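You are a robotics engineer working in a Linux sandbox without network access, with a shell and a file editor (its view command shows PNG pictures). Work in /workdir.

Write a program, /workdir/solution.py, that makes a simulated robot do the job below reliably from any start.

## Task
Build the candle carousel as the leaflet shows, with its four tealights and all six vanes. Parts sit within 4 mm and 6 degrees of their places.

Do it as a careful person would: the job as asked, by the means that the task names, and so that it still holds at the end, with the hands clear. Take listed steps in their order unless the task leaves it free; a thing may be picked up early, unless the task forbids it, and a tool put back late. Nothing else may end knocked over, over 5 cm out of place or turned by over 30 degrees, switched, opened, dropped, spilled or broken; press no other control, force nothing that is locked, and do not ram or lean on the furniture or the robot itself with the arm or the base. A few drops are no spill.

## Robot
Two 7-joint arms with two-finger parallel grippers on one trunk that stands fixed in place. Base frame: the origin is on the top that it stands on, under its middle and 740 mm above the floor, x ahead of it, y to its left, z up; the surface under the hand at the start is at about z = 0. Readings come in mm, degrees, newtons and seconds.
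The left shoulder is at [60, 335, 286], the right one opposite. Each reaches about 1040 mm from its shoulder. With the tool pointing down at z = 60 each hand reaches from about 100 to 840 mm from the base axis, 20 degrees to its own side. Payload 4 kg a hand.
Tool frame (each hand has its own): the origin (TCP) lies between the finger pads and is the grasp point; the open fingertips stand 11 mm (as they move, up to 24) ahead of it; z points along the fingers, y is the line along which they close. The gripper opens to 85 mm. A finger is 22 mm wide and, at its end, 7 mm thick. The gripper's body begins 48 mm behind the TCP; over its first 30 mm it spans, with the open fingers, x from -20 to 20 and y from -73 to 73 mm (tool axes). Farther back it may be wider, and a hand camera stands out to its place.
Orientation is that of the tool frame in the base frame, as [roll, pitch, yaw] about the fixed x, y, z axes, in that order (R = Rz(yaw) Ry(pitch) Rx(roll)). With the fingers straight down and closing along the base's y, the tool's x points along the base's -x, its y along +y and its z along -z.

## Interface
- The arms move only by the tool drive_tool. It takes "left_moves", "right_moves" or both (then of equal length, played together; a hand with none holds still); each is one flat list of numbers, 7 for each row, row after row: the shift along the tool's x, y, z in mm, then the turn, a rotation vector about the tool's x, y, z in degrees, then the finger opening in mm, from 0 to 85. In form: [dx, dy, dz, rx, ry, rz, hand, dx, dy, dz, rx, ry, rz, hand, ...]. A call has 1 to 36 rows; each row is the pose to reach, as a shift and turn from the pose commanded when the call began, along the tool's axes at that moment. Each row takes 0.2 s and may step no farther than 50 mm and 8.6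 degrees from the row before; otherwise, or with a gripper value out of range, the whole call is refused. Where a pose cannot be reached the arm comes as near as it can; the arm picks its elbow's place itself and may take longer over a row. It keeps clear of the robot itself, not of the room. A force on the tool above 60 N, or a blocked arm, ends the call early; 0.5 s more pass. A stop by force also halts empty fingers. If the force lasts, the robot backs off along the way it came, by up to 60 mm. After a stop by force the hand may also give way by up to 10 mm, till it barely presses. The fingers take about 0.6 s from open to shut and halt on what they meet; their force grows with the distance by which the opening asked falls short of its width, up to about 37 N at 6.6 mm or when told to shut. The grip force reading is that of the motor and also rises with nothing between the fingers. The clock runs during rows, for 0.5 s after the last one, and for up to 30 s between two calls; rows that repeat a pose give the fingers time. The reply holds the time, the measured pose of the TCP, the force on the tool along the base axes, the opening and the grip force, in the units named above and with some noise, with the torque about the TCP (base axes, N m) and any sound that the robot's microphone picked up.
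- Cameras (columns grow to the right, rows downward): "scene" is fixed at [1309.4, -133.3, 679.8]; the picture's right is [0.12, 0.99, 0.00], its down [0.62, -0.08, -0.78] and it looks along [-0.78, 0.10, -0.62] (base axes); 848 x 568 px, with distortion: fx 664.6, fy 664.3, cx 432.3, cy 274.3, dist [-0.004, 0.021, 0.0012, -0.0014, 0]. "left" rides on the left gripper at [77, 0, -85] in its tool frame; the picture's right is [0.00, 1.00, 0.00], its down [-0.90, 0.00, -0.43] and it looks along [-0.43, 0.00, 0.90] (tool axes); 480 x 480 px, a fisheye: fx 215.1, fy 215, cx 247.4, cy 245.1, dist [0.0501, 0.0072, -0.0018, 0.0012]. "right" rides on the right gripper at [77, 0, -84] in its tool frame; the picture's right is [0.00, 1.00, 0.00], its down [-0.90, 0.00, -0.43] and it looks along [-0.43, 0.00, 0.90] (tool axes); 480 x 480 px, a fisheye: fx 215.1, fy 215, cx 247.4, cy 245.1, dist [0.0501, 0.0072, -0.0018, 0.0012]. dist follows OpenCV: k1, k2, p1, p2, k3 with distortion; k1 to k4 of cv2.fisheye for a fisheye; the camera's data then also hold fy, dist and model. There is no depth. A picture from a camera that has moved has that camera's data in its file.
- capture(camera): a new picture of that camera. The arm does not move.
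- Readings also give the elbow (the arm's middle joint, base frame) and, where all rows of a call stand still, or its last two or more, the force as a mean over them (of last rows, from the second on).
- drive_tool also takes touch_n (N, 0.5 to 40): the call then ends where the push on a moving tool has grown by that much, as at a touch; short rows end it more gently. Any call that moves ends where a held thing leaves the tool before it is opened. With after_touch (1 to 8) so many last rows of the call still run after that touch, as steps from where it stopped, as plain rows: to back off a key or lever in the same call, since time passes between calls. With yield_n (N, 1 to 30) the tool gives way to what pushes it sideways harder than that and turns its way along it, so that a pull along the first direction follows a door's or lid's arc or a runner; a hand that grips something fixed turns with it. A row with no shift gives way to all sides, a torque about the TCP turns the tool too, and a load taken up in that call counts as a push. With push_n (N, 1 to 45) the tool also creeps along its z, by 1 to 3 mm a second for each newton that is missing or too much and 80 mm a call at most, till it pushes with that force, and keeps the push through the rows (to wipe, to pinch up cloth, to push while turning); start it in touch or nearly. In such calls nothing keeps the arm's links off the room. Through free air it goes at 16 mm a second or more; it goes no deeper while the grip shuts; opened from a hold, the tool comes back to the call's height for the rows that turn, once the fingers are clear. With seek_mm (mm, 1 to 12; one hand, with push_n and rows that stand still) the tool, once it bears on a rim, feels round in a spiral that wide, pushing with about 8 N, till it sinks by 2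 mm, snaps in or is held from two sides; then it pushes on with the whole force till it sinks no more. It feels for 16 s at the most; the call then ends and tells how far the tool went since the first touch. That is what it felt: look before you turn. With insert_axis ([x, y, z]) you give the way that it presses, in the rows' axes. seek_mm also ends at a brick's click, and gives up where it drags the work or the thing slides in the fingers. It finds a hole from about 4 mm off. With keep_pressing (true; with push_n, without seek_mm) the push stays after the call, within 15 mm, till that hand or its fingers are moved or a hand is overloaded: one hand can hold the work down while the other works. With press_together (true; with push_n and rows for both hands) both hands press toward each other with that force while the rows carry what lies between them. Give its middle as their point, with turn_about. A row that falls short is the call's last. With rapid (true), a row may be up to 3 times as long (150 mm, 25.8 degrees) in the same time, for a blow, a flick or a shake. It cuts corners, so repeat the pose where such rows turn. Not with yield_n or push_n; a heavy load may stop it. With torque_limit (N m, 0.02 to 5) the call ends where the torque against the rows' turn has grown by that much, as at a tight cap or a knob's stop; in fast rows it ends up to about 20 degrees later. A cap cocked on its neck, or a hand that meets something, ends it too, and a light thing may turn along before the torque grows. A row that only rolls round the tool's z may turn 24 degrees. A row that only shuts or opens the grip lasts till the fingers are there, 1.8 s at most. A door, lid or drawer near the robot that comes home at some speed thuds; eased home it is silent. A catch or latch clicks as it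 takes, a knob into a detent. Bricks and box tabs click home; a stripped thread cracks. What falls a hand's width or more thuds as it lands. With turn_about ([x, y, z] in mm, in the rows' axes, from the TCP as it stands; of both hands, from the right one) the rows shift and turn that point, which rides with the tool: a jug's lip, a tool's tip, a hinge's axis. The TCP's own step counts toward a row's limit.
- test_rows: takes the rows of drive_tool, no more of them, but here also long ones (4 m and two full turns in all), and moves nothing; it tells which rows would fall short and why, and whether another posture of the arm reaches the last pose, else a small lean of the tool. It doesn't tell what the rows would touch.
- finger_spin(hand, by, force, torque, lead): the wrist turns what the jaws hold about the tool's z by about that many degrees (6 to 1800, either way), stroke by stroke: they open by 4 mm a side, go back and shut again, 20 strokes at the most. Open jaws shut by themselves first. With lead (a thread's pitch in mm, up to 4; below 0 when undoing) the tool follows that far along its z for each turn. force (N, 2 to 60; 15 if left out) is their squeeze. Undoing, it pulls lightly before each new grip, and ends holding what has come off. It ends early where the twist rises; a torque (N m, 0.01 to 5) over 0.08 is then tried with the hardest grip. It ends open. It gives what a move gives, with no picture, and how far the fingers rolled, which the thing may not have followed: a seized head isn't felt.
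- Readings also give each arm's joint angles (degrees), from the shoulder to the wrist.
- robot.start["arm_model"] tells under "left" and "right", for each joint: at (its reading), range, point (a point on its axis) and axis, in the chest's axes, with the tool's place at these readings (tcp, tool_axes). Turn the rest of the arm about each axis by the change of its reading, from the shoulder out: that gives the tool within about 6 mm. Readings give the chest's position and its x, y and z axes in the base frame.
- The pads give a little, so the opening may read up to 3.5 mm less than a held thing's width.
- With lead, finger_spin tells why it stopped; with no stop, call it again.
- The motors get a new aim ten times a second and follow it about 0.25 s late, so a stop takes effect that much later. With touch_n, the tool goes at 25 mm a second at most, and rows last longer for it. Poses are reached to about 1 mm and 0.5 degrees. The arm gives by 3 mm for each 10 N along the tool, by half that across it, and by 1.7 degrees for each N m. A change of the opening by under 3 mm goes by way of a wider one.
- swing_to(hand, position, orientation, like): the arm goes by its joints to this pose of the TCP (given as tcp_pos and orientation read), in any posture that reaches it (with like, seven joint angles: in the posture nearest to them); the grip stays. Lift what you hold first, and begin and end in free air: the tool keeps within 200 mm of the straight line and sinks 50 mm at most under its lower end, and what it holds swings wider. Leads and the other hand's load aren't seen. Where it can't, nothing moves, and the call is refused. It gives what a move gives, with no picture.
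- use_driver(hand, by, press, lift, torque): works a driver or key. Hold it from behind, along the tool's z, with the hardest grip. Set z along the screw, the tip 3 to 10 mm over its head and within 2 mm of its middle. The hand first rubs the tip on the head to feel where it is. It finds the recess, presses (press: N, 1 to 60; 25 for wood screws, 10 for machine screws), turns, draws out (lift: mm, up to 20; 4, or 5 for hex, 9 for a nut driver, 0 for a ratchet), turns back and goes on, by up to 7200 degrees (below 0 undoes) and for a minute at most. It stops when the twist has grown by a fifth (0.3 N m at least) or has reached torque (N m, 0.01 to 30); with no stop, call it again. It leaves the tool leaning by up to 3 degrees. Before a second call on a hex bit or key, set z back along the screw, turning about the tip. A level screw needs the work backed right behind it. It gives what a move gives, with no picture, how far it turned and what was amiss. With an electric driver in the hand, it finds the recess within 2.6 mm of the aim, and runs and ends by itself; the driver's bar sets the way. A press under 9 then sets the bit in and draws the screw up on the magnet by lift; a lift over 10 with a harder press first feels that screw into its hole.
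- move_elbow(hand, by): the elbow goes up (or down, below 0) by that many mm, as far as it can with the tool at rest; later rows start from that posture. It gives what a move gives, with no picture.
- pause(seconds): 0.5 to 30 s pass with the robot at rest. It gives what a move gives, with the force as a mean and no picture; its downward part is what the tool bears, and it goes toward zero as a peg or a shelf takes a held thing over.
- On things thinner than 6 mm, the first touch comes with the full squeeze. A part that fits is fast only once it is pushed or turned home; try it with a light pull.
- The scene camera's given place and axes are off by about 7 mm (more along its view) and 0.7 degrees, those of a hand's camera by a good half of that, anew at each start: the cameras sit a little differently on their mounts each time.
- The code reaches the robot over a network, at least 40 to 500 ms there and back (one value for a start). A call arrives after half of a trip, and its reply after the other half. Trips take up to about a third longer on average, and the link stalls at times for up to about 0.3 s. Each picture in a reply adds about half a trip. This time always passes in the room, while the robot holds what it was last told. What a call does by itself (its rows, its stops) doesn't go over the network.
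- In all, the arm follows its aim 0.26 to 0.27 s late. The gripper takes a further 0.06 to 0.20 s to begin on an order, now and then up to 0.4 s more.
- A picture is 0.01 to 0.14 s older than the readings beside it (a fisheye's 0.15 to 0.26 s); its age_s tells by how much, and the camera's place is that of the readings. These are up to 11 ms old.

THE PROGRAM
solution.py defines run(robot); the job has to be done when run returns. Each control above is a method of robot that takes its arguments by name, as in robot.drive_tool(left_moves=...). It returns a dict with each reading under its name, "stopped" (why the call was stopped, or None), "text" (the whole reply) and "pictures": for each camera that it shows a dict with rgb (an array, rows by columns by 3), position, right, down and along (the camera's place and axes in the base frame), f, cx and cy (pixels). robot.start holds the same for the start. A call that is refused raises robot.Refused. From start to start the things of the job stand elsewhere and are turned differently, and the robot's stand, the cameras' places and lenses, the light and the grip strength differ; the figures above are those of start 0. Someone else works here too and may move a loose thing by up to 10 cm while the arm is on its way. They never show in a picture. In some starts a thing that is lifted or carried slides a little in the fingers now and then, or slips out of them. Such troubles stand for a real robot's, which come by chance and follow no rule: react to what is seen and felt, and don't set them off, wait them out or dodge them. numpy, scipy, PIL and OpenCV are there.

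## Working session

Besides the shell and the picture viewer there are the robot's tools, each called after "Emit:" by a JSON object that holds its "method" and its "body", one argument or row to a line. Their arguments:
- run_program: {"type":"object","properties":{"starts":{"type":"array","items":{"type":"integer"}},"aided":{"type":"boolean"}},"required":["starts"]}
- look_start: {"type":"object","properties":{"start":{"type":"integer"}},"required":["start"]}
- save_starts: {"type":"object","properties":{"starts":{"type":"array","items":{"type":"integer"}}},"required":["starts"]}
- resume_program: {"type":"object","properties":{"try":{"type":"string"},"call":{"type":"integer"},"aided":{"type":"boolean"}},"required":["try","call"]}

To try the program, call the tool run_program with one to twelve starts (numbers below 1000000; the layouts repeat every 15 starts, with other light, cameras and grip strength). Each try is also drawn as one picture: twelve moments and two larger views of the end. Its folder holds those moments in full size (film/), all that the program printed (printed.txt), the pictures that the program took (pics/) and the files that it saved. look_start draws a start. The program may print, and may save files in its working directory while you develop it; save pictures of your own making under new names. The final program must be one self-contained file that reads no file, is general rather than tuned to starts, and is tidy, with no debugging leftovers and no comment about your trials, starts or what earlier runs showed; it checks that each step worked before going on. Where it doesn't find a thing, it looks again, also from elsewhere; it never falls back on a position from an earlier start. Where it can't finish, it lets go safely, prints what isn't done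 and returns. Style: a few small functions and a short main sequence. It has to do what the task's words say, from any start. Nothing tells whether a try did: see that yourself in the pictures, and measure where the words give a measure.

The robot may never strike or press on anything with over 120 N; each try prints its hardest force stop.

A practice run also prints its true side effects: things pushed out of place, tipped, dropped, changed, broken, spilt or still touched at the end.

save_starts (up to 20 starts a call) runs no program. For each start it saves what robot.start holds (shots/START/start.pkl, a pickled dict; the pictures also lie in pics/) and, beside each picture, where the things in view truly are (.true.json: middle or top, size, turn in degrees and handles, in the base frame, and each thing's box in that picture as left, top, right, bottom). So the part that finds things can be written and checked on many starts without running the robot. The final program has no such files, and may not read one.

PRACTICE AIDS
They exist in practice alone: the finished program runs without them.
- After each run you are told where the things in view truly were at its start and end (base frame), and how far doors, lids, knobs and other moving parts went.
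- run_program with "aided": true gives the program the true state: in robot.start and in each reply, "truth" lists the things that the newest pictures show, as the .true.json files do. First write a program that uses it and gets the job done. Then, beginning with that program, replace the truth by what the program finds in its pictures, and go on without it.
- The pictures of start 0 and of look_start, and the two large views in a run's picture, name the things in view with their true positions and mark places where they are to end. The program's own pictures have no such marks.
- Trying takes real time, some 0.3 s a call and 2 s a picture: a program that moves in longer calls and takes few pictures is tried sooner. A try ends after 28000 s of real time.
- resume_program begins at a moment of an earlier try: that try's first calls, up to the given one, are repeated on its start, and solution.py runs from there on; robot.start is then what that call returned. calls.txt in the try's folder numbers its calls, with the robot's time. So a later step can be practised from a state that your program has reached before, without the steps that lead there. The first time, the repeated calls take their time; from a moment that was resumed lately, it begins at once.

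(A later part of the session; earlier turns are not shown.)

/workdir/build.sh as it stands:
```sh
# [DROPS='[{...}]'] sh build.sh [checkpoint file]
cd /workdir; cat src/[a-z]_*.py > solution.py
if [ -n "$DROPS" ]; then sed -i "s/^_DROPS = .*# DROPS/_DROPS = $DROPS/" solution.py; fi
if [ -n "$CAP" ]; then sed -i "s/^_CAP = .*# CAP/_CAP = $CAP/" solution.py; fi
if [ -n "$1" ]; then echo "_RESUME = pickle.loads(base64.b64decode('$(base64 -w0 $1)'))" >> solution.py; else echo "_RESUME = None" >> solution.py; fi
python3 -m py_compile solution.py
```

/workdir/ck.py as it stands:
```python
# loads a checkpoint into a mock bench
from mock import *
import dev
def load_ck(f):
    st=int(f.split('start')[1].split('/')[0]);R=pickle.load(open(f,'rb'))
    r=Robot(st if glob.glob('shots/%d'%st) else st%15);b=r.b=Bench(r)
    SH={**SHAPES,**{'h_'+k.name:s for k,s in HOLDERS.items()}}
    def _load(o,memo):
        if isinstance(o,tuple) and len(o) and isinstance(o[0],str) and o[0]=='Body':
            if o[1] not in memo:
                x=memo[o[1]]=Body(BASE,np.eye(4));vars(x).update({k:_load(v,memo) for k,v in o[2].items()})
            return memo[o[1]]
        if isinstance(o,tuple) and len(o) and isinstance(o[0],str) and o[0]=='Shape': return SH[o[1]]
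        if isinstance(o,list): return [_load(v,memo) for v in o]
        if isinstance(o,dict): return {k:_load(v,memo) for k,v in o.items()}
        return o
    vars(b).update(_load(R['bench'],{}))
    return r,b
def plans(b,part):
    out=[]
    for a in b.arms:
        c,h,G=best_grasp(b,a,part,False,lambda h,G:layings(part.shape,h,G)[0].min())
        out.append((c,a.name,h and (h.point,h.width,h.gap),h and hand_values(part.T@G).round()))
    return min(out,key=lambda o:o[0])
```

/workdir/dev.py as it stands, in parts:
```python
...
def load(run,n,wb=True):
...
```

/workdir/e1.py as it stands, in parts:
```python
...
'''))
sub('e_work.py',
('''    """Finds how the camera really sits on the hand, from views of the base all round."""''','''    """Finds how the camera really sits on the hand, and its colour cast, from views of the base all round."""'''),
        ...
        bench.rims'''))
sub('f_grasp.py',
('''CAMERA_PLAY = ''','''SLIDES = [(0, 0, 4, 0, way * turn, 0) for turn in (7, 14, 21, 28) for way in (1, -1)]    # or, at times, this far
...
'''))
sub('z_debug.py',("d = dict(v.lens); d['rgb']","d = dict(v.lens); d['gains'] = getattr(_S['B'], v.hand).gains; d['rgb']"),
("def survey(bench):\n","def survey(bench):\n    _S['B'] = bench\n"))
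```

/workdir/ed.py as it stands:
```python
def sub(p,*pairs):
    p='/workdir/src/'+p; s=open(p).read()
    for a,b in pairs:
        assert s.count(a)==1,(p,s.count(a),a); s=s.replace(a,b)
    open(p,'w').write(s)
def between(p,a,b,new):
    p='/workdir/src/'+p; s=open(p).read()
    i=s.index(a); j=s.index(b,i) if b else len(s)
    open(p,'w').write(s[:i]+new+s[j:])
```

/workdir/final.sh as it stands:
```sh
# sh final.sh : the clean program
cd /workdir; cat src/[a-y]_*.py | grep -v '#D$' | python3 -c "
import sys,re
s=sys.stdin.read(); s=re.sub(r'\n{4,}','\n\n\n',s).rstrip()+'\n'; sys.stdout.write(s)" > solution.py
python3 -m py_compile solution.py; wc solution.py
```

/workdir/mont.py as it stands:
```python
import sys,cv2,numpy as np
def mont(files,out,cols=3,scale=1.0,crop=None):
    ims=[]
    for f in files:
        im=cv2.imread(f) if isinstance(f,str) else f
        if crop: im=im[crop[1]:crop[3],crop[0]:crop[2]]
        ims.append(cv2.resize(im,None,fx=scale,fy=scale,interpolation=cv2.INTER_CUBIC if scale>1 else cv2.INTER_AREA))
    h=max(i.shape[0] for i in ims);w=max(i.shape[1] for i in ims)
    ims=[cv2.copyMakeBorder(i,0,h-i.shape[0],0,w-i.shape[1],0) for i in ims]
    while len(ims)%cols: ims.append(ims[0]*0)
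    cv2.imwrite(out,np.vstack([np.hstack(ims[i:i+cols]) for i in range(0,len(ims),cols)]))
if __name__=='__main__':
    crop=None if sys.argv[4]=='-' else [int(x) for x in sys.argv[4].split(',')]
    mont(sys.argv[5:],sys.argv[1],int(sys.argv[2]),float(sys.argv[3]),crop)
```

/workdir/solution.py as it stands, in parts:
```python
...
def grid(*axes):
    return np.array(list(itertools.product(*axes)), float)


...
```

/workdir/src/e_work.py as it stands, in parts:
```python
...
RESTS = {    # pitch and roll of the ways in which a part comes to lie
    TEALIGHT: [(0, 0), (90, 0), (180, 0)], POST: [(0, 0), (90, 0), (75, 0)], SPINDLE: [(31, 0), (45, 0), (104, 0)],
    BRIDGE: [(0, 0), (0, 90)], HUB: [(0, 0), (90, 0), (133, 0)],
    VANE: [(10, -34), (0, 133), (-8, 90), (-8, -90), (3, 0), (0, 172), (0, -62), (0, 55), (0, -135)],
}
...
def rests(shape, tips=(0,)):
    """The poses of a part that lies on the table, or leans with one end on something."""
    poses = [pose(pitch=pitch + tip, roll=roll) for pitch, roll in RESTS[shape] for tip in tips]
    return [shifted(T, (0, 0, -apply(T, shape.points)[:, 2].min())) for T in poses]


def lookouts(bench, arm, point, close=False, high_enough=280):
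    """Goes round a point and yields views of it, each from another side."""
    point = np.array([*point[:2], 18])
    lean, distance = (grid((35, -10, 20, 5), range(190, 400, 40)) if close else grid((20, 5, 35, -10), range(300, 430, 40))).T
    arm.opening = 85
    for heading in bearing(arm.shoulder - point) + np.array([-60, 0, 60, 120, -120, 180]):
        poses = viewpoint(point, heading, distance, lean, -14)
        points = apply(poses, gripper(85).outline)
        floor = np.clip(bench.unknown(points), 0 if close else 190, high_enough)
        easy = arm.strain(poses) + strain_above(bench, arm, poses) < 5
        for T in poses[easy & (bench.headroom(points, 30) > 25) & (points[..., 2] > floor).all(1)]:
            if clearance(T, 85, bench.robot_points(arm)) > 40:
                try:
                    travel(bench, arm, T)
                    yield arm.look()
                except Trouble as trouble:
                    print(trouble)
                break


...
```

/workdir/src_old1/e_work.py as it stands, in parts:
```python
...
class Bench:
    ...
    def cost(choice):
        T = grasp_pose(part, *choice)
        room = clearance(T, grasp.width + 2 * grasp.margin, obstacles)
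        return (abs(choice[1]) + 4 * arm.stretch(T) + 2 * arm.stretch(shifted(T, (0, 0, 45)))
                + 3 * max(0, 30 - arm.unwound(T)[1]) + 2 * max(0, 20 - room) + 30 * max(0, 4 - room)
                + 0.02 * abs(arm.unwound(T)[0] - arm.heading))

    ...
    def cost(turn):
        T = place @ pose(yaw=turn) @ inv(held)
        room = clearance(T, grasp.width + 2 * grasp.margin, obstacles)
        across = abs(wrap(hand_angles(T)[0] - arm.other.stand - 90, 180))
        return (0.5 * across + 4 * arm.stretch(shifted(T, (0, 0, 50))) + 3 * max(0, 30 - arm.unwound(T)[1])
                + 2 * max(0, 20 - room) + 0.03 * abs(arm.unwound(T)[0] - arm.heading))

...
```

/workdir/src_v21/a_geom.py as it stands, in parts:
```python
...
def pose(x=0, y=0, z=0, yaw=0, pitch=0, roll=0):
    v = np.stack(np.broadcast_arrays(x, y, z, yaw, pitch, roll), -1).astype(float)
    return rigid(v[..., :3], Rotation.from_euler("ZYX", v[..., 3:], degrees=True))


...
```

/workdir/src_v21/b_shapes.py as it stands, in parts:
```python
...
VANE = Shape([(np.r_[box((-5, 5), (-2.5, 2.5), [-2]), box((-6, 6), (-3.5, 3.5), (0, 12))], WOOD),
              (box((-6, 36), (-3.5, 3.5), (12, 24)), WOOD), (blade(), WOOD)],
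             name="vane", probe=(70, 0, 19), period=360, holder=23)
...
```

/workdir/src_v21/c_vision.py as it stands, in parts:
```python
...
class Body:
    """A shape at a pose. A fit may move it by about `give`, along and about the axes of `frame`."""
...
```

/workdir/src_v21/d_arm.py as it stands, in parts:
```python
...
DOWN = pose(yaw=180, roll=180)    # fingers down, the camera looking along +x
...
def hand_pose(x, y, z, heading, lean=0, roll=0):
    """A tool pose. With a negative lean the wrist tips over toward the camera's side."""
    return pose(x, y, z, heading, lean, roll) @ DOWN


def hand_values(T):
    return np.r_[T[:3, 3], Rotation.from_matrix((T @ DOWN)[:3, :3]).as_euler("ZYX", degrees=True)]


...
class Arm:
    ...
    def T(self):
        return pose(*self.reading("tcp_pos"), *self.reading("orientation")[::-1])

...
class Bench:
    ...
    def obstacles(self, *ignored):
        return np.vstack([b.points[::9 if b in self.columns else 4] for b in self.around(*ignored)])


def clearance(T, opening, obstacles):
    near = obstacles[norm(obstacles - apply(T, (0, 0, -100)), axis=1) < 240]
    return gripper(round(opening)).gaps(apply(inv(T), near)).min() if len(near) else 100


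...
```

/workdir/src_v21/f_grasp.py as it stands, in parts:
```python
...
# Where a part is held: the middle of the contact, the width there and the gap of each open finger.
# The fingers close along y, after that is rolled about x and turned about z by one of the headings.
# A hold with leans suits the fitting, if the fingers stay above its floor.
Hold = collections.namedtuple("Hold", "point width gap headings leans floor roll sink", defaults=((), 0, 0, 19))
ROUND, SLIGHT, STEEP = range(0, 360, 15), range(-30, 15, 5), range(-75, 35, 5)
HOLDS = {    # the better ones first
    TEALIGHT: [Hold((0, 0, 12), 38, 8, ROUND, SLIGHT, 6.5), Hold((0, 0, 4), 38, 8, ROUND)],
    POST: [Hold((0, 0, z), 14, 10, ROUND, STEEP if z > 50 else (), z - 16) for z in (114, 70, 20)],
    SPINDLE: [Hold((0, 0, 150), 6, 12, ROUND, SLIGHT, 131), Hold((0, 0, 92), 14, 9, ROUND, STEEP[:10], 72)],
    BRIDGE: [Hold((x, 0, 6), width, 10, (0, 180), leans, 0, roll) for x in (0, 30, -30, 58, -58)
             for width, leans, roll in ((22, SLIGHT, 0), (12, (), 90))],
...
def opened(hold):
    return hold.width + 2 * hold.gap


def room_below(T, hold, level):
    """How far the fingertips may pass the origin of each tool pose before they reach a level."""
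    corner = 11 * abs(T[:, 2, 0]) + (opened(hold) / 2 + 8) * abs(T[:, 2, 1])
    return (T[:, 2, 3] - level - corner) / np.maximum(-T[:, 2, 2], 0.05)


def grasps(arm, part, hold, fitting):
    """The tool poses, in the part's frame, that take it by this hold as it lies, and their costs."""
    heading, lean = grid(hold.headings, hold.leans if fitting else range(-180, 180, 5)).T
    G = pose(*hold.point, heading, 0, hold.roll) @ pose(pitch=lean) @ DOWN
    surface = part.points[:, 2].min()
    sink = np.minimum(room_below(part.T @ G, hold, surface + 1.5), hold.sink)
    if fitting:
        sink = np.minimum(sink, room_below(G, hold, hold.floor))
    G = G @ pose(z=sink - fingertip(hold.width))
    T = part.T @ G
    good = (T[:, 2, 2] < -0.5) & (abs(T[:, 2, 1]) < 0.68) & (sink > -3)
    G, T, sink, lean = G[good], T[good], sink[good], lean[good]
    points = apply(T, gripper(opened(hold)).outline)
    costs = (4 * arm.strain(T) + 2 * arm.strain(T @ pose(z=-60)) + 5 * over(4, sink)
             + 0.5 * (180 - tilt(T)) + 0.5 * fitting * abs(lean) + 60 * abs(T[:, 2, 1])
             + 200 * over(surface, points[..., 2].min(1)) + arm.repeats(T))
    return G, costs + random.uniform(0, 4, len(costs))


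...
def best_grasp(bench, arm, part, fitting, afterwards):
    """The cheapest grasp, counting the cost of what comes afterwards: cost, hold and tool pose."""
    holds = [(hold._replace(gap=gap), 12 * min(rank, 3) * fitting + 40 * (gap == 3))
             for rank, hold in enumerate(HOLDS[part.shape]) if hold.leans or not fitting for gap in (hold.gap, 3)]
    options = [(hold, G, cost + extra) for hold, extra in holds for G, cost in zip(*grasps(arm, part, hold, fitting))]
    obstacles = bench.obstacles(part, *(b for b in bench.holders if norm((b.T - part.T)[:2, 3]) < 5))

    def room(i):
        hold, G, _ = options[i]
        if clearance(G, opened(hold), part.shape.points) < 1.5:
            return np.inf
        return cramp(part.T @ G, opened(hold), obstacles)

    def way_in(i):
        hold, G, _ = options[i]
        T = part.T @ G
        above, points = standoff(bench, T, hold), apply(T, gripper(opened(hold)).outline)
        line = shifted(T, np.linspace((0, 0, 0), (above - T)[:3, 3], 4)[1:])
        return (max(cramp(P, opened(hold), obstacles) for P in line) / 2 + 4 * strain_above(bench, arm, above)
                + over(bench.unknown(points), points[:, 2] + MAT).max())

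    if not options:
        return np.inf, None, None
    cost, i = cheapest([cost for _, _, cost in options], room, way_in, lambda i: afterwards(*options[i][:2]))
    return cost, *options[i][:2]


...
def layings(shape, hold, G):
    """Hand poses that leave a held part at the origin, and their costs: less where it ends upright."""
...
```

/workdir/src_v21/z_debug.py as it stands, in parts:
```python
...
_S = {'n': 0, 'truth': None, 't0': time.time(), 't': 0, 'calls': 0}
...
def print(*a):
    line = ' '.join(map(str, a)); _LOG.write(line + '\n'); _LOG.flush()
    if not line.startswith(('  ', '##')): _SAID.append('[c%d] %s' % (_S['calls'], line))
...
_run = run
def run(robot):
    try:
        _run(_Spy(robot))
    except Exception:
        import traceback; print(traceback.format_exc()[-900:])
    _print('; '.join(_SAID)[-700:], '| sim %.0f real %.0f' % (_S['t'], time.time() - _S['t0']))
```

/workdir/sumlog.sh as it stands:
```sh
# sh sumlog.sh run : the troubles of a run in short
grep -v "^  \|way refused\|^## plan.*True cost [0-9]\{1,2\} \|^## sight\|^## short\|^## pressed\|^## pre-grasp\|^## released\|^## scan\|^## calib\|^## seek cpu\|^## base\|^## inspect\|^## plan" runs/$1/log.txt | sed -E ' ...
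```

```bash
cd /workdir && python3 - <<'E'
from ed import *
sub('f_grasp.py',
('''# The fingers close along y, after that is rolled about x and turned about z by one of the headings.
# A hold with leans suits the fitting, if the fingers stay above its floor.
Hold = collections.namedtuple("Hold", "point width gap headings leans floor roll sink", defaults=((), 0, 0, 19))
''','''# The fingers close along y, after that is turned about z by one of the headings and rolled about x.
# A hold with leans suits the fitting, if the fingers stay above its floor. The fingertips pass the
# point by up to `sink`, and may be set askew, so that the part turns as they close.
Hold = collections.namedtuple("Hold", "point width gap headings leans floor roll sink skew",
                              defaults=((), 0, 0, 19, 0))
'''),
('''    G = pose(*hold.point, heading, 0, hold.roll) @ pose(pitch=lean) @ DOWN
''','''    G = pose(*hold.point, roll=hold.roll) @ hand_pose(0, 0, 0, heading, lean, hold.skew)
'''),
('''def room_below(''','''def variants(hold, fitting):
    """A hold and its makeshifts for tight places, each with a cost."""
    shallow = [(hold._replace(sink=2.5, skew=skew), 40 + 2 * abs(skew)) for skew in (0, -25, 25)]
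    return [(hold, 0), (hold._replace(gap=3), 40)] + ([] if fitting else shallow)


def room_below('''),
('''    holds = [(hold._replace(gap=gap), 12 * min(rank, 3) * fitting + 40 * (gap == 3))
             for rank, hold in enumerate(HOLDS[part.shape]) if hold.leans or not fitting for gap in (hold.gap, 3)]
''','''    holds = [(variant, extra + 12 * min(rank, 3) * fitting) for rank, hold in enumerate(HOLDS[part.shape])
             if hold.leans or not fitting for variant, extra in variants(hold, fitting)]
'''))
E
cat > t308.py <<'E'
from ck import *
import time
r,b=load_ck('runs/023_start308/ck0492.pkl')
part=load('023_start308',60)['bodies'][0]; b.loose=[part]
def P(arm,part):
    c,h,G=best_grasp(b,arm,part,False,lambda h,G:layings(part.shape,h,G)[0].min())
    if h: arm.tried.append(part.T@G)
    return h and '%.0f %s w%g g%g s%g k%g %s room %.1f'%(c,h.point,h.width,h.gap,h.sink,h.skew,hand_values(part.T@G).round(),clearance(part.T@G,opened(h),b.obstacles(part)))
for i in range(6):
    t=time.time();print(P(b.right,part),'%.1fs'%(time.time()-t))
for k,R in enumerate(rests(VANE)):
  for yaw in (20,140,260):
    b.right.tried=[];part=Body(VANE,pose(620,-170,0,yaw)@R);b.loose=[part]
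    print(RESTS[VANE][k],yaw,P(b.right,part))
E
python3 t308.py
```

```text
186 (82, 0, 18) w36 g5 s2.5 k25 [ 653. -253.   42.   90.  -22.  -11.] room 5.1 1.0s
212 (82, 0, 18) w36 g5 s2.5 k-25 [ 653. -253.   42.  -90.   22.   11.] room 5.1 0.3s
222 (0, 0, -2) w12 g5 s2.5 k-25 [ 650. -338.   42.  158.  -19.  -17.] room 3.6 0.2s
283 (20, 0, 18) w12 g5 s2.5 k-25 [ 638. -304.   51.   65.   -1.    4.] room 2.8 0.4s
283 (82, 0, 18) w36 g5 s2.5 k-25 [ 659. -233.   43. -125.  -28.   13.] room 3.2 0.3s
311 (82, 0, 18) w36 g5 s2.5 k25 [ 659. -233.   43.   55.   28.  -13.] room 3.2 0.3s
(10, -34) 20 41 (82, 0, 18) w36 g5 s19 k0 [ 694. -129.   28. -159.   -0.    7.] room 24.9
(10, -34) 140 57 (11, 0, 19) w7 g5 s19 k0 [ 599. -177.   31.  148.   -2.  -33.] room 41.5
(10, -34) 260 92 (82, 0, 18) w36 g5 s19 k0 [ 619. -252.   29.   82.    5.    7.] room 4.4
(0, 133) 20 103 (0, 0, -2) w12 g5 s5 k0 [ 619. -168.   40.  110.    2.    0.] room 31.5
(0, 133) 140 102 (0, 0, -2) w12 g5 s5 k0 [ 619. -172.   40. -130.    2.    0.] room 41.6
(0, 133) 260 103 (0, 0, -2) w12 g5 s5 k0 [ 622. -170.   40.  170.   -2.   -0.] room 31.2
(-8, 90) 20 88 (20, 0, 18) w12 g5 s19 k0 [ 642. -181.   27. -160.    8.    0.] room 27.9
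(-8, 90) 140 89 (20, 0, 18) w12 g5 s19 k0 [ 619. -145.   27.  140.   -8.   -0.] room 33.0
(-8, 90) 260 86 (20, 0, 18) w12 g5 s19 k0 [ 599. -187.   26. -100.    2.   -0.] room 27.4
(-8, -90) 20 44 (20, 0, 18) w12 g5 s19 k0 [ 632. -147.   26. -160.    3.    0.] room 29.3
(-8, -90) 140 48 (20, 0, 18) w12 g5 s19 k0 [ 597. -174.   27.  140.  -13.    0.] room 39.6
(-8, -90) 260 45 (20, 0, 18) w12 g5 s19 k0 [ 634. -193.   26.   80.   -2.    0.] room 21.6
(3, 0) 20 10 (22, 0, 18) w7 g5 s19 k0 [ 643. -162.   27. -160.   -8.    0.] room 35.1
(3, 0) 140 13 (0, 0, 8) w7 g5 s19 k0 [ 620. -170.   26.  140.   -2.    0.] room 40.3
(3, 0) 260 10 (22, 0, 18) w7 g5 s19 k0 [ 616. -194.   27.   80.   -8.    0.] room 29.6
(0, 172) 20 114 (0, 0, -2) w12 g5 s5 k0 [ 621. -172.   46.  110.   -7.    0.] room 31.0
(0, 172) 140 111 (0, 0, -2) w12 g5 s5 k0 [ 618. -172.   46.   50.   -8.   -0.] room 42.8
(0, 172) 260 112 (0, 0, -2) w12 g5 s5 k0 [ 626. -171.   45.  170.  -18.    0.] room 42.0
(0, -62) 20 80 (0, 0, -2) w12 g5 s5 k0 [ 623. -179.   28.  -70.   18.    0.] room 29.0
(0, -62) 140 124 (20, 0, 18) w12 g5 s2.5 k-25 [ 598. -171.   33.  135.   -9.    3.] room 30.9
(0, -62) 260 119 (20, 0, 18) w12 g5 s2.5 k-25 [ 631. -192.   33. -100.    0.    3.] room 26.0
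(0, 55) 20 61 (62, 0, 18) w2.4 g6 s19 k0 [ 684. -161.   28. -161.   -5.    8.] room 20.3
(0, 55) 140 100 (62, 0, 18) w2.4 g6 s19 k0 [ 585. -124.   30.  144.  -25.   -9.] room 4.5
(0, 55) 260 57 (62, 0, 18) w2.4 g6 s19 k0 [ 596. -230.   28. -101.    5.   -8.] room 22.9
(0, -135) 20 93 (0, 0, -2) w12 g5 s5 k0 [ 620. -171.   50.  110.    0.   -0.] room 31.0
(0, -135) 140 87 (0, 0, -2) w12 g5 s5 k0 [ 613. -178.   46.   50.  -40.    0.] room 42.5
(0, -135) 260 90 (0, 0, -2) w12 g5 s5 k0 [ 619. -170.   50.  170.    0.    0.] room 23.8
```

```bash
cd /workdir && python3 - <<'E'
from dev import *
R=pickle.load(open('runs/023_start308/ck0492.pkl','rb'))
print(len(R['bench']['loose']),[k for k in R['arms'][1]])
R['bench']['loose'][0][2]['T']=load('023_start308',60)['bodies'][0].T
R['calls']=583;R['n']=61
for a in R['arms']: a.pop('goal');a['opening']=85.
pickle.dump(R,open('ck308.pkl','wb'))
E
CAP=1200 sh build.sh ck308.pkl
```

```text
1 ['name', 'side', 'model', 'pivots', 'shoulder', 'model_tool', 'goal', 'opening', 'mount', 'gains', 'tried', 'load']
```

Emit:
{"method": "resume_program", "body": {
  "try": "023_start308",
  "call": 583
}}

```text
start 308: the program ran to its end; ended at 1307 s after 0 calls; force stops 0; side effects: none; picture: runs/024_start308/film.png
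truly, at the start (base frame, mm): carousel base middle [522.0, -5.0, 21.0], turned 129.0 degrees; carousel vane middle [832.0, -197.0, 22.0], turned -49.0 degrees; carousel vane middle [797.0, -227.0, 22.0], turned -49.0 degrees; carousel vane middle [762.0, -257.0, 22.0], turned -49.0 degrees; carousel vane middle [727.0, -288.0, 22.0], turned -49.0 degrees; carousel vane middle [693.0, -318.0, 22.0], turned -49.0 degrees; carousel vane middle [658.0, -348.0, 22.0], turned -49.0 degrees; carousel tealight middle [751.0, -119.0, 17.0], turned 131.0 degrees; carousel tealight middle [698.0, -165.0, 17.0], turned 131.0 degrees; carousel tealight middle [645.0, -211.0, 17.0], turned 131.0 degrees; carousel tealight middle [592.0, -257.0, 17.0], turned 131.0 degrees; carousel post middle [178.0, 195.0, 81.0], turned 133.0 degrees; carousel post middle [233.0, 246.0, 81.0], turned 133.0 degrees; carousel spindle middle [243.0, 133.0, 96.0], turned 133.0 degrees; carousel bridge middle [404.0, 173.0, 27.0], turned -137.0 degrees; carousel hub middle [347.0, 257.0, 32.0], turned 133.0 degrees
truly, at the end (base frame, mm): carousel base middle [522.0, -5.0, 21.0], turned 129.0 degrees; carousel vane middle [583.0, -30.0, 193.0], turned -22.0 degrees; carousel vane middle [460.0, 20.0, 191.0], turned 157.0 degrees; carousel vane middle [531.0, -71.0, 190.0], turned -82.0 degrees; carousel vane middle [513.0, 61.0, 194.0], turned 97.0 degrees; carousel vane middle [469.0, -45.0, 189.0], turned -143.0 degrees; carousel vane middle [649.0, -280.0, 24.0], turned 70.0 degrees; carousel tealight middle [509.0, -80.0, 28.0], turned -175.0 degrees; carousel tealight middle [446.0, -4.0, 28.0], turned 5.0 degrees; carousel tealight middle [599.0, -6.0, 28.0], turned 2.0 degrees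; carousel tealight middle [536.0, 69.0, 28.0], turned -25.0 degrees; carousel post middle [486.0, 40.0, 92.0], turned -7.0 degrees; carousel post middle [559.0, -50.0, 92.0], turned -98.0 degrees; carousel spindle middle [522.0, -5.0, 107.0], turned -7.0 degrees; carousel bridge middle [523.0, -5.0, 154.0], turned 129.0 degrees; carousel hub middle [522.0, -5.0, 195.0], turned -82.0 degrees
 travel(bench, arm, standoff(bench, part.T @ G, hold))
    ~~~~~~^^^^^^^^^^^^^^^^^^^^^^^^^^^^^^^^^^^^^^^^^^^^^^^
  File "solution.py", line 955, in travel
    poses = plan_way(bench, arm, T)
  File "solution.py", line 944, in plan_way
    if arm.reaches(np.r_[poses, T[None]]):
       ~~~~~~~~~~~^^^^^^^^^^^^^^^^^^^^^^^
  File "solution.py", line 724, in reaches
    return "fall short" not in self.robot.test_rows(**self.rows(some))["text"]
                               ~~~~~~~~~~~~~~~~~~~~^^^^^^^^^^^^^^^^^^^
  File "solution.py", line 1663, in call
    if time.time() - _S['t0'] > _CAP: raise RuntimeError('CAP')
                                      ^^^^^^^^^^^^^^^^^^^^^^^^^
RuntimeError: CAP
 | sim 0 real 1521
```

```bash
cd /workdir && python3 - <<'E'
from ed import *
sub('z_debug.py',('''def run(robot):
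    try:
        _run(''','''def run(robot):
    _S['t0'] = time.time()
    try:
        _run('''))
E
CAP=1100 sh build.sh ck308.pkl
```

```text
(no output)
```

Emit:
{"method": "resume_program", "body": {
  "try": "023_start308",
  "call": 583
}}

```text
start 308: the program ran to its end; ended at 1497 s after 82 calls; force stops 0; side effects: none; picture: runs/025_start308/film.png
truly, at the start (base frame, mm): carousel base middle [522.0, -5.0, 21.0], turned 129.0 degrees; carousel vane middle [832.0, -197.0, 22.0], turned -49.0 degrees; carousel vane middle [797.0, -227.0, 22.0], turned -49.0 degrees; carousel vane middle [762.0, -257.0, 22.0], turned -49.0 degrees; carousel vane middle [727.0, -288.0, 22.0], turned -49.0 degrees; carousel vane middle [693.0, -318.0, 22.0], turned -49.0 degrees; carousel vane middle [658.0, -348.0, 22.0], turned -49.0 degrees; carousel tealight middle [751.0, -119.0, 17.0], turned 131.0 degrees; carousel tealight middle [698.0, -165.0, 17.0], turned 131.0 degrees; carousel tealight middle [645.0, -211.0, 17.0], turned 131.0 degrees; carousel tealight middle [592.0, -257.0, 17.0], turned 131.0 degrees; carousel post middle [178.0, 195.0, 81.0], turned 133.0 degrees; carousel post middle [233.0, 246.0, 81.0], turned 133.0 degrees; carousel spindle middle [243.0, 133.0, 96.0], turned 133.0 degrees; carousel bridge middle [404.0, 173.0, 27.0], turned -137.0 degrees; carousel hub middle [347.0, 257.0, 32.0], turned 133.0 degrees
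truly, at the end (base frame, mm): carousel base middle [522.0, -5.0, 21.0], turned 129.0 degrees; carousel vane middle [584.0, -29.0, 192.0], turned -22.0 degrees; carousel vane middle [461.0, 20.0, 192.0], turned 158.0 degrees; carousel vane middle [532.0, -70.0, 192.0], turned -82.0 degrees; carousel vane middle [513.0, 61.0, 192.0], turned 98.0 degrees; carousel vane middle [470.0, -46.0, 192.0], turned -142.0 degrees; carousel vane middle [575.0, 37.0, 192.0], turned 38.0 degrees; carousel tealight middle [509.0, -80.0, 28.0], turned -175.0 degrees; carousel tealight middle [446.0, -4.0, 28.0], turned 5.0 degrees; carousel tealight middle [599.0, -6.0, 28.0], turned 2.0 degrees; carousel tealight middle [536.0, 69.0, 28.0], turned -25.0 degrees; carousel post middle [486.0, 40.0, 92.0], turned -7.0 degrees; carousel post middle [559.0, -50.0, 92.0], turned -98.0 degrees; carousel spindle middle [522.0, -5.0, 107.0], turned -7.0 degrees; carousel bridge middle [523.0, -5.0, 154.0], turned 129.0 degrees; carousel hub middle [522.0, -4.0, 195.0], turned -82.0 degrees
[c596] the fingers missed the vane | sim 1497 real 324
```

```bash
cd /workdir; sed -E 's/ +/ /g; s/\[ /[/g; s/array//g' runs/025_start308/log.txt | grep -v ELBOW | sed -n '1,24p' | cut -c1-200; echo ...; grep "^##" runs/025_start308/log.txt | sed -E 's/ +/ /g; s/\[ /[/g; s/array//g; s/ UNKNOWN.*//' | sed -n '5,40p' | cut -c1-170
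```

```text
## plan vane right True cost inf None
## plan vane left True cost inf None
## plan vane right False cost 185 ((82, 0, 18), ([70., -16., 29., 162., 31., -57.]), ([653., -253., 42., -90., 22., 11.]))
## plan vane left False cost 309 ((11, 0, 19), ([9., -9., 38., 0., -5., 25.]), ([621., -307., 49., 75., 5., -35.]))
 c585 t1314/8 r n19 d[-43.1 -36.4 9.1] p[645.1 -280.8 97.7] o[-100.5 17.6 10.9] F[0. 0.7 -0.6] w45.8 j-21,46,-31,89,11,34,70 e578 
 c587 t1317/12 r n4 d[4.4 -4.1 0.5] p[641.4 -275.1 97.4] o[-89.7 21.4 11.2] F[0.1 -0.4 0.2] w45.8 j-18,46,-21,87,-11,39,101 e580 
## pre-grasp [n62] | vane (644.2 -328.3 23.7 | 70.3 7.3 -60.6) s0.77 was (644.2 -328.3 23.6 | 70.3 7.5 -60.4)
 c590 t1321/18 r n3 d[-0. -0.2 11.8] p[643.9 -271.5 87.3] o[-89.7 21.4 11.2] F[-0.8 -0.7 0.1] w45.8 j-13,45,-12,87,-20,39,108 e582 touch_n=4 
 c591 t1324/22 r n13 d[0. 0. 51.] p[654.2 -252.2 40.8] o[-89.7 21.4 11.2] F[0.4 -0.5 0.7] w45.8 j-11,51,-13,87,-20,34,108 e550 touch_n=4 
 c592 t1326/23 r n1 d[-0.3 -0.4 0.3] p[653.7 -252. 40.8] o[-89.7 21.4 11.3] F[0.6 -0.9 2.4] w46.6 j-11,51,-13,87,-20,33,108 e550 touch_n=4 
 c593 t1326/25 r n1 d[-0.3 -0.2 0.4] p[653.1 -251.9 40.5] o[-89.6 21.4 11.4] F[1.4 1.7 1.6] w46.6 j-11,51,-13,87,-20,33,108 e548 touch_n=4 
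 c594 t1328/26 r n1 d[0. 0. 0.] p[657.4 -253.5 46.6] o[-89.3 21.5 12.5] F[3.8 -0.6 9.8] w3.3 j-12,50,-14,87,-20,33,108 e555 
 c595 t1330/29 r n1 d[0. 0. 0.] p[656.6 -253.8 46.6] o[-89.3 21.5 12.4] F[0.6 0.4 -0.1] w45.9 j-12,50,-14,87,-20,33,108 e556 
 c596 t1332/31 r n7 d[0.6 0.6 -63.7] p[642. -274.9 98.7] o[-89.8 21.3 11.2] F[-0.1 0.1 1. ] w45.9 j-14,44,-13,87,-19,40,107 e586 
the fingers missed the vane
 c598 t1338/37 r n16 d[139.9 -40.6 -111.4] p[579.4 -182.8 243.7] o[177.1 30.4 4.3] F[1.1 -0.7 -0.7] w85.1 j60,24,48,104,-5,31,-19 e665 
 c600 t1344/41 r n10 d[-15.1 -25.6 -15.9] p[560.5 -155.5 248. ] o[125.1 35. 0. ] F[-0.7 0.6 -0.5] w85.1 j53,33,24,83,23,65,-97 e633 
 c602 t1347/45 r n3 d[-12.8 0. 18.3] p[560.2 -154.7 226.3] o[125.3 35.1 0.1] F[0.2 -0.4 -0.7] w85.1 j42,34,6,85,34,66,-107 e631 touch_n=5 
 c605 t1352/51 r n18 d[59.7 18.1 164.8] p[629.1 -283. 124.9] o[-174.9 -10. 0.2] F[1.4 -0.7 0.4] w85.1 j-4,54,-21,58,17,80,-9 e534 
 c610 t1359/58 r n11 d[10.3 18.1 -1.8] p[641.2 -299.6 125.1] o[-114.9 -10.1 -0.1] F[0.1 0.7 0.1] w85.1 j2,50,-11,63,17,73,49 e551 
## locate [n63] | vane (683.9 -308.2 25.2 | 103.4 16.8 -36.0) s0.76 UNKNOWN 
## seek cpu 69
## plan vane right True cost 232 ((11, 0, 19), ([-1., -0., 40., -0., -30., -0.]), ([659., -305., 56., 121., -8., -35.]))
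## plan vane left True cost 199 ((11, 0, 19), ([15., -0., 39., -0., 10., -0.]), ([656., -291., 51., 97., 25., -38.]))
...
## pre-grasp [n62] | vane (644.2 -328.3 23.7 | 70.3 7.3 -60.6) s0.77 was (644.2 -328.3 23.6 | 70.3 7.5 -60.4)
## locate [n63] | vane (683.9 -308.2 25.2 | 103.4 16.8 -36.0) s0.76
## seek cpu 69
## plan vane right True cost 232 ((11, 0, 19), ([-1., -0., 40., -0., -30., -0.]), ([659., -305., 56., 121., -8., -35.]))
## plan vane left True cost 199 ((11, 0, 19), ([15., -0., 39., -0., 10., -0.]), ([656., -291., 51., 97., 25., -38.]))
## plan vane right False cost 98 ((82, 0, 18), ([76., -10., 37., -7., -13., 28.]), ([651., -230., 38., 106., 2., -9.]))
## plan vane left False cost 84 ((82, 0, 18), ([82., -12., 41., 0., 0., 27.]), ([649., -224., 40., 103., 17., -9.]))
## pre-grasp [n64] | vane (682.8 -307.9 25.2 | 101.9 16.8 -36.0) s0.73 was (683.9 -308.2 25.2 | 103.4 16.8 -36.0)
## sight [n65] | vane (539.1 7.5 204.4 | 38.2 -0.7 -0.5) s0.85 | base (522.5 -5.3 0.0 | 129.5 0.0 -0.0) s0.81 | hub (523.0 -4.0 171.4 | -142.0 4.5 0.0) s0.58 was (539.3 7
## short -0.1, off [0.2 1.1 -0.1]
## pressed short -0.0
## released [n66] | vane (538.2 8.2 181.4 | 37.9 3.5 0.9) s0.77 was (539.0 8.9 180.9 | 38.3 -4.6 -0.3)
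## CHECKPOINT call 647: tealight tealight tealight tealight post post spindle bridge hub vane vane vane vane vane vane
## inspect [n67] | base (522.4 -5.8 0.0 | 129.4 0.0 -0.0) s0.98 | post (559.4 -50.9 19.5 | 129.3 0.2 0.4) s0.00 | post (485.8 38.8 19.5 | 129.3 -0.3 0.5) s0.00 | spindle 
## released [n68] | tealight (507.8 -79.6 24.6 | 54.5 4.1 0.6) s0.85 was (508.4 -80.5 21.1 | 54.5 -1.1 1.2)
## released [n69] | tealight (444.8 -4.7 21.6 | -125.5 2.4 -3.1) s0.75 was (444.8 -4.3 21.6 | -125.5 2.2 -2.9)
## released [n70] | tealight (600.4 -6.5 21.3 | -125.2 3.4 5.1) s0.89 was (600.2 -5.8 21.1 | -125.5 5.8 0.9)
## released [n71] | tealight (534.8 69.3 22.5 | -155.4 -2.3 -2.3) s0.73 was (535.4 69.1 20.8 | -155.4 2.8 -2.0)
## released [n72] | vane (541.1 -11.8 181.7 | -22.0 4.3 1.4) s0.73 was (539.7 -13.9 180.0 | -23.6 7.8 -3.3)
## released [n73] | vane (504.0 0.6 181.5 | 158.1 3.4 3.4) s0.82 was (504.1 2.0 179.7 | 157.3 3.9 1.7)
## released [n74] | vane (526.4 -25.0 181.2 | -81.7 3.9 2.4) s0.78 was (526.5 -25.6 179.6 | -84.2 4.4 1.5)
## released [n75] | vane (519.2 13.9 181.2 | 98.3 3.2 0.4) s0.81 was (517.3 12.9 177.5 | 96.6 5.9 5.6)
## released [n76] | vane (507.8 -17.5 181.9 | -141.5 4.0 2.0) s0.82 was (504.7 -18.9 179.5 | -142.8 3.5 1.0)
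## released [n77] | vane (537.0 7.1 181.3 | 38.3 3.5 1.5) s0.75 was (538.0 6.4 178.4 | 36.8 10.1 0.8)
```

View /workdir/runs/025_start308/film.png

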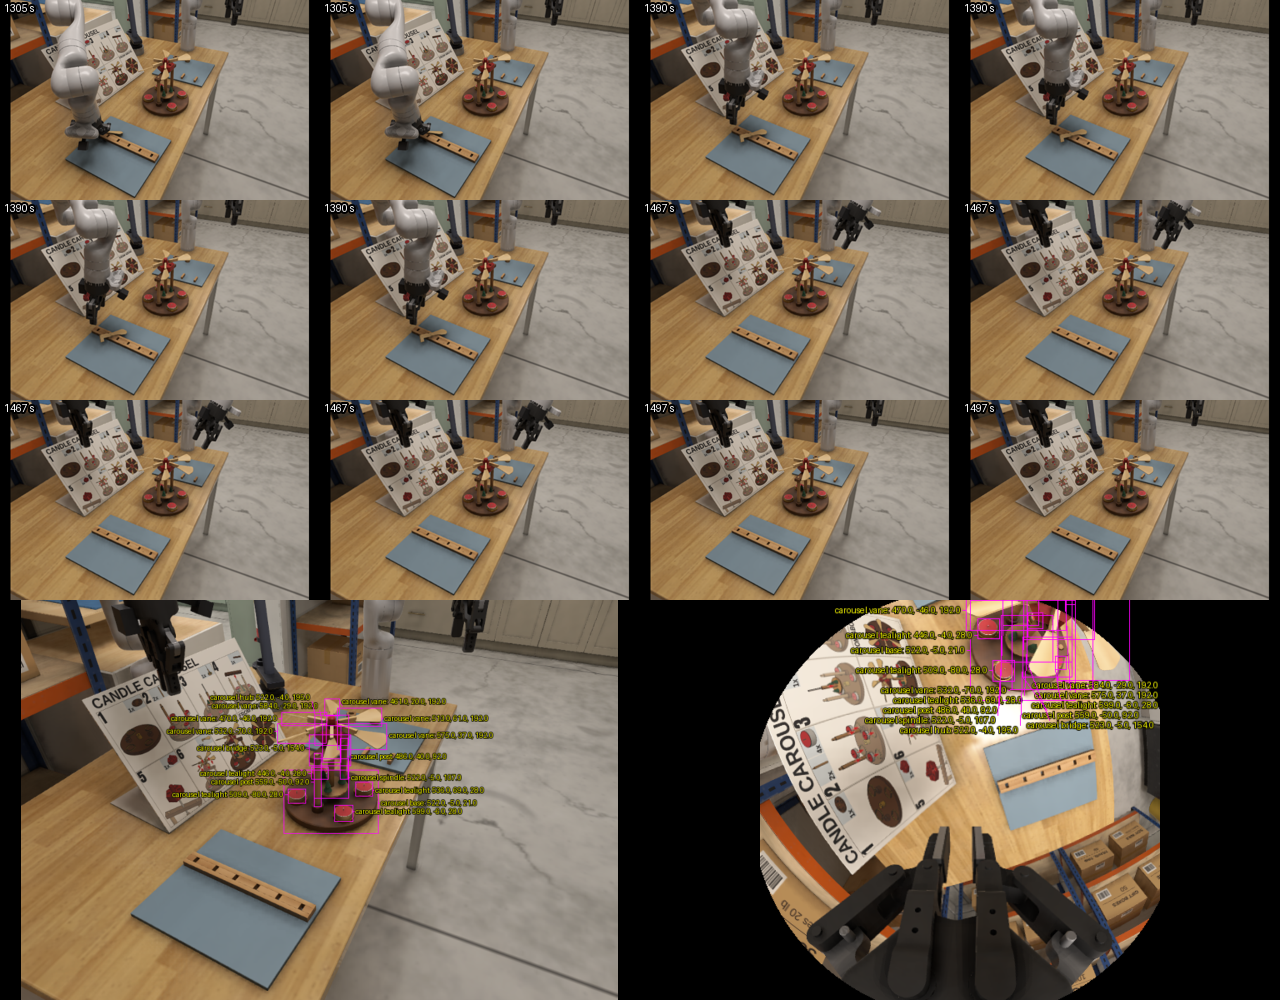

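```bash
cd /workdir && rm -rf src_v22 && cp -r src src_v22 && sh final.sh && grep -n "note(\|#D\|pickle\|open(\|truth\|ppose\|\.merit" solution.py; awk 'length>120{print FILENAME": "FNR": "length}' solution.py; python3 - <<'E'
import ast,builtins
src=open('/workdir/solution.py').read();t=ast.parse(src)
stores={n.id for n in ast.walk(t) if isinstance(n,ast.Name) and isinstance(n.ctx,ast.Store)}|{n.name for n in ast.walk(t) if isinstance(n,(ast.FunctionDef,ast.ClassDef))}|{a.arg for n in ast.walk(t) if isinstance(n,ast.arguments) for a in n.args+[x for x in (n.vararg,n.kwarg) if x]}|{a.asname or a.name for n in ast.walk(t) if isinstance(n,(ast.Import,ast.ImportFrom)) for a in n.names}|{n.name for n in ast.walk(t) if isinstance(n,ast.ExceptHandler)}
loads={n.id for n in ast.walk(t) if isinstance(n,ast.Name) and isinstance(n.ctx,ast.Load)}|{n.attr for n in ast.walk(t) if isinstance(n,ast.Attribute)}
print('undefined',{n.id for n in ast.walk(t) if isinstance(n,ast.Name)}-stores-set(dir(builtins)))
print('unused',{s for s in stores-loads if s and not s.startswith('_')})
E
OMP_NUM_THREADS=1 python3 mock.py 2 9; grep -n "^ *#\|    # " solution.py | grep -v -- "-----" | cut -c1-150 | sed -E 's/^([0-9]+):.*#/\1 #/'
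```

```text
 1599  9642 76156 solution.py
solution.py: 994: 126
undefined set()
unused {'run'}
2 15 15 rows 329 1843 strain 10 calls 260 elbows 28 off 17 swings 6 refused 0 astern,-j6,stray,j5,j1 [  6. -25.  99.  55. 165.] [] 37s
9 15 15 rows 333 1865 strain 6 calls 261 elbows 26 off 8 swings 0 refused 0 astern,-j6,stray,j5,j1 [  0. -23. 100.  50.  81.] [] 41s
23 # A pose is a 4 x 4 matrix. These helpers also take and give stacks of poses.
90 # colours
91 # of the first five
92 # the base's red, green and blue under neutral light
146 # points on the faces
151 # they tell poses apart
212 # socket and slot distances from the axis; the mats' thickness
238 # what the arms and the mast stand on
239 # what the parts are laid out in
285 # overexposed wood would be yellow
562 # fingers down, the camera looking along +x
563 # the last is from the wrist to the TCP
564 # the wrist's easy range: from the shoulder, degrees
596 # corrections of the camera's place and colours
597 # the poses tried with the part in work
598 # the held body, posed in the tool's frame, and where it is held
795 # parts to be looked for, and how far they may be from their last known places
796 # spots where the table is uneven
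797 # the sides of the polygon round the things as they were laid out
976 # pitch and roll of the ways in which a part comes to lie
981 # how far a part may be from where it was just seen or put
1138 # Where a part is held: the middle of the contact, the width there and the gap of each open finger.
1139 # The fingers close along y, after that is turned about z by one of the headings and rolled about x.
1140 # A hold with leans suits the fitting, if the fingers stay above its floor. The fingertips pass the
1141 # point by up to `sink`, and may be set askew, so that the part turns as they close.
1145 # the better ones first
1279 # a vane rights itself best from this side
1311 # how far a fitted part may have moved since it was last seen
1316 # how far a held part may have slid, along and about the tool's axes
1317 # or, at times, this far
1320 # A stage of a fitting: its anchor gives the frame of the seats, found by looking at the targets.
1321 # The part enters `depth` above its seat; it waits `aside` while the cameras look.
1535 # deep enough to feel the table under a flat part
1542 # it has slid down to where it is of another width
```

```bash
cd /workdir && python3 - <<'E'
from ed import *
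sub('e_work.py',('''    lean, distance = (grid((35, -10, 20, 5), range(190, 400, 40)) if close else grid((20, 5, 35, -10), range(300, 430, 40))).T
''','''    stands = grid((35, -10, 20, 5), range(190, 400, 40)) if close else grid((20, 5, 35, -10), range(300, 430, 40))
    lean, distance = stands.T
'''))
E
sh final.sh && awk 'length>120' solution.py && OMP_NUM_THREADS=1 python3 mock.py 5 6 && cp solution.py sol_026.py && md5sum solution.py
```

```text
 1600  9645 76174 solution.py
5 15 15 rows 321 1880 strain 7 calls 260 elbows 32 off 8 swings 0 refused 0 astern,-j6,stray,j5,j1 [  0. -21.  98.  52.  81.] [] 39s
6 15 15 rows 323 1778 strain 7 calls 252 elbows 22 off 9 swings 0 refused 0 astern,-j6,stray,j5,j1 [  0. -25.  97.  60.  81.] [] 35s
14a0e413e298a1e2f132fb0e6e0d82c4  solution.py
```

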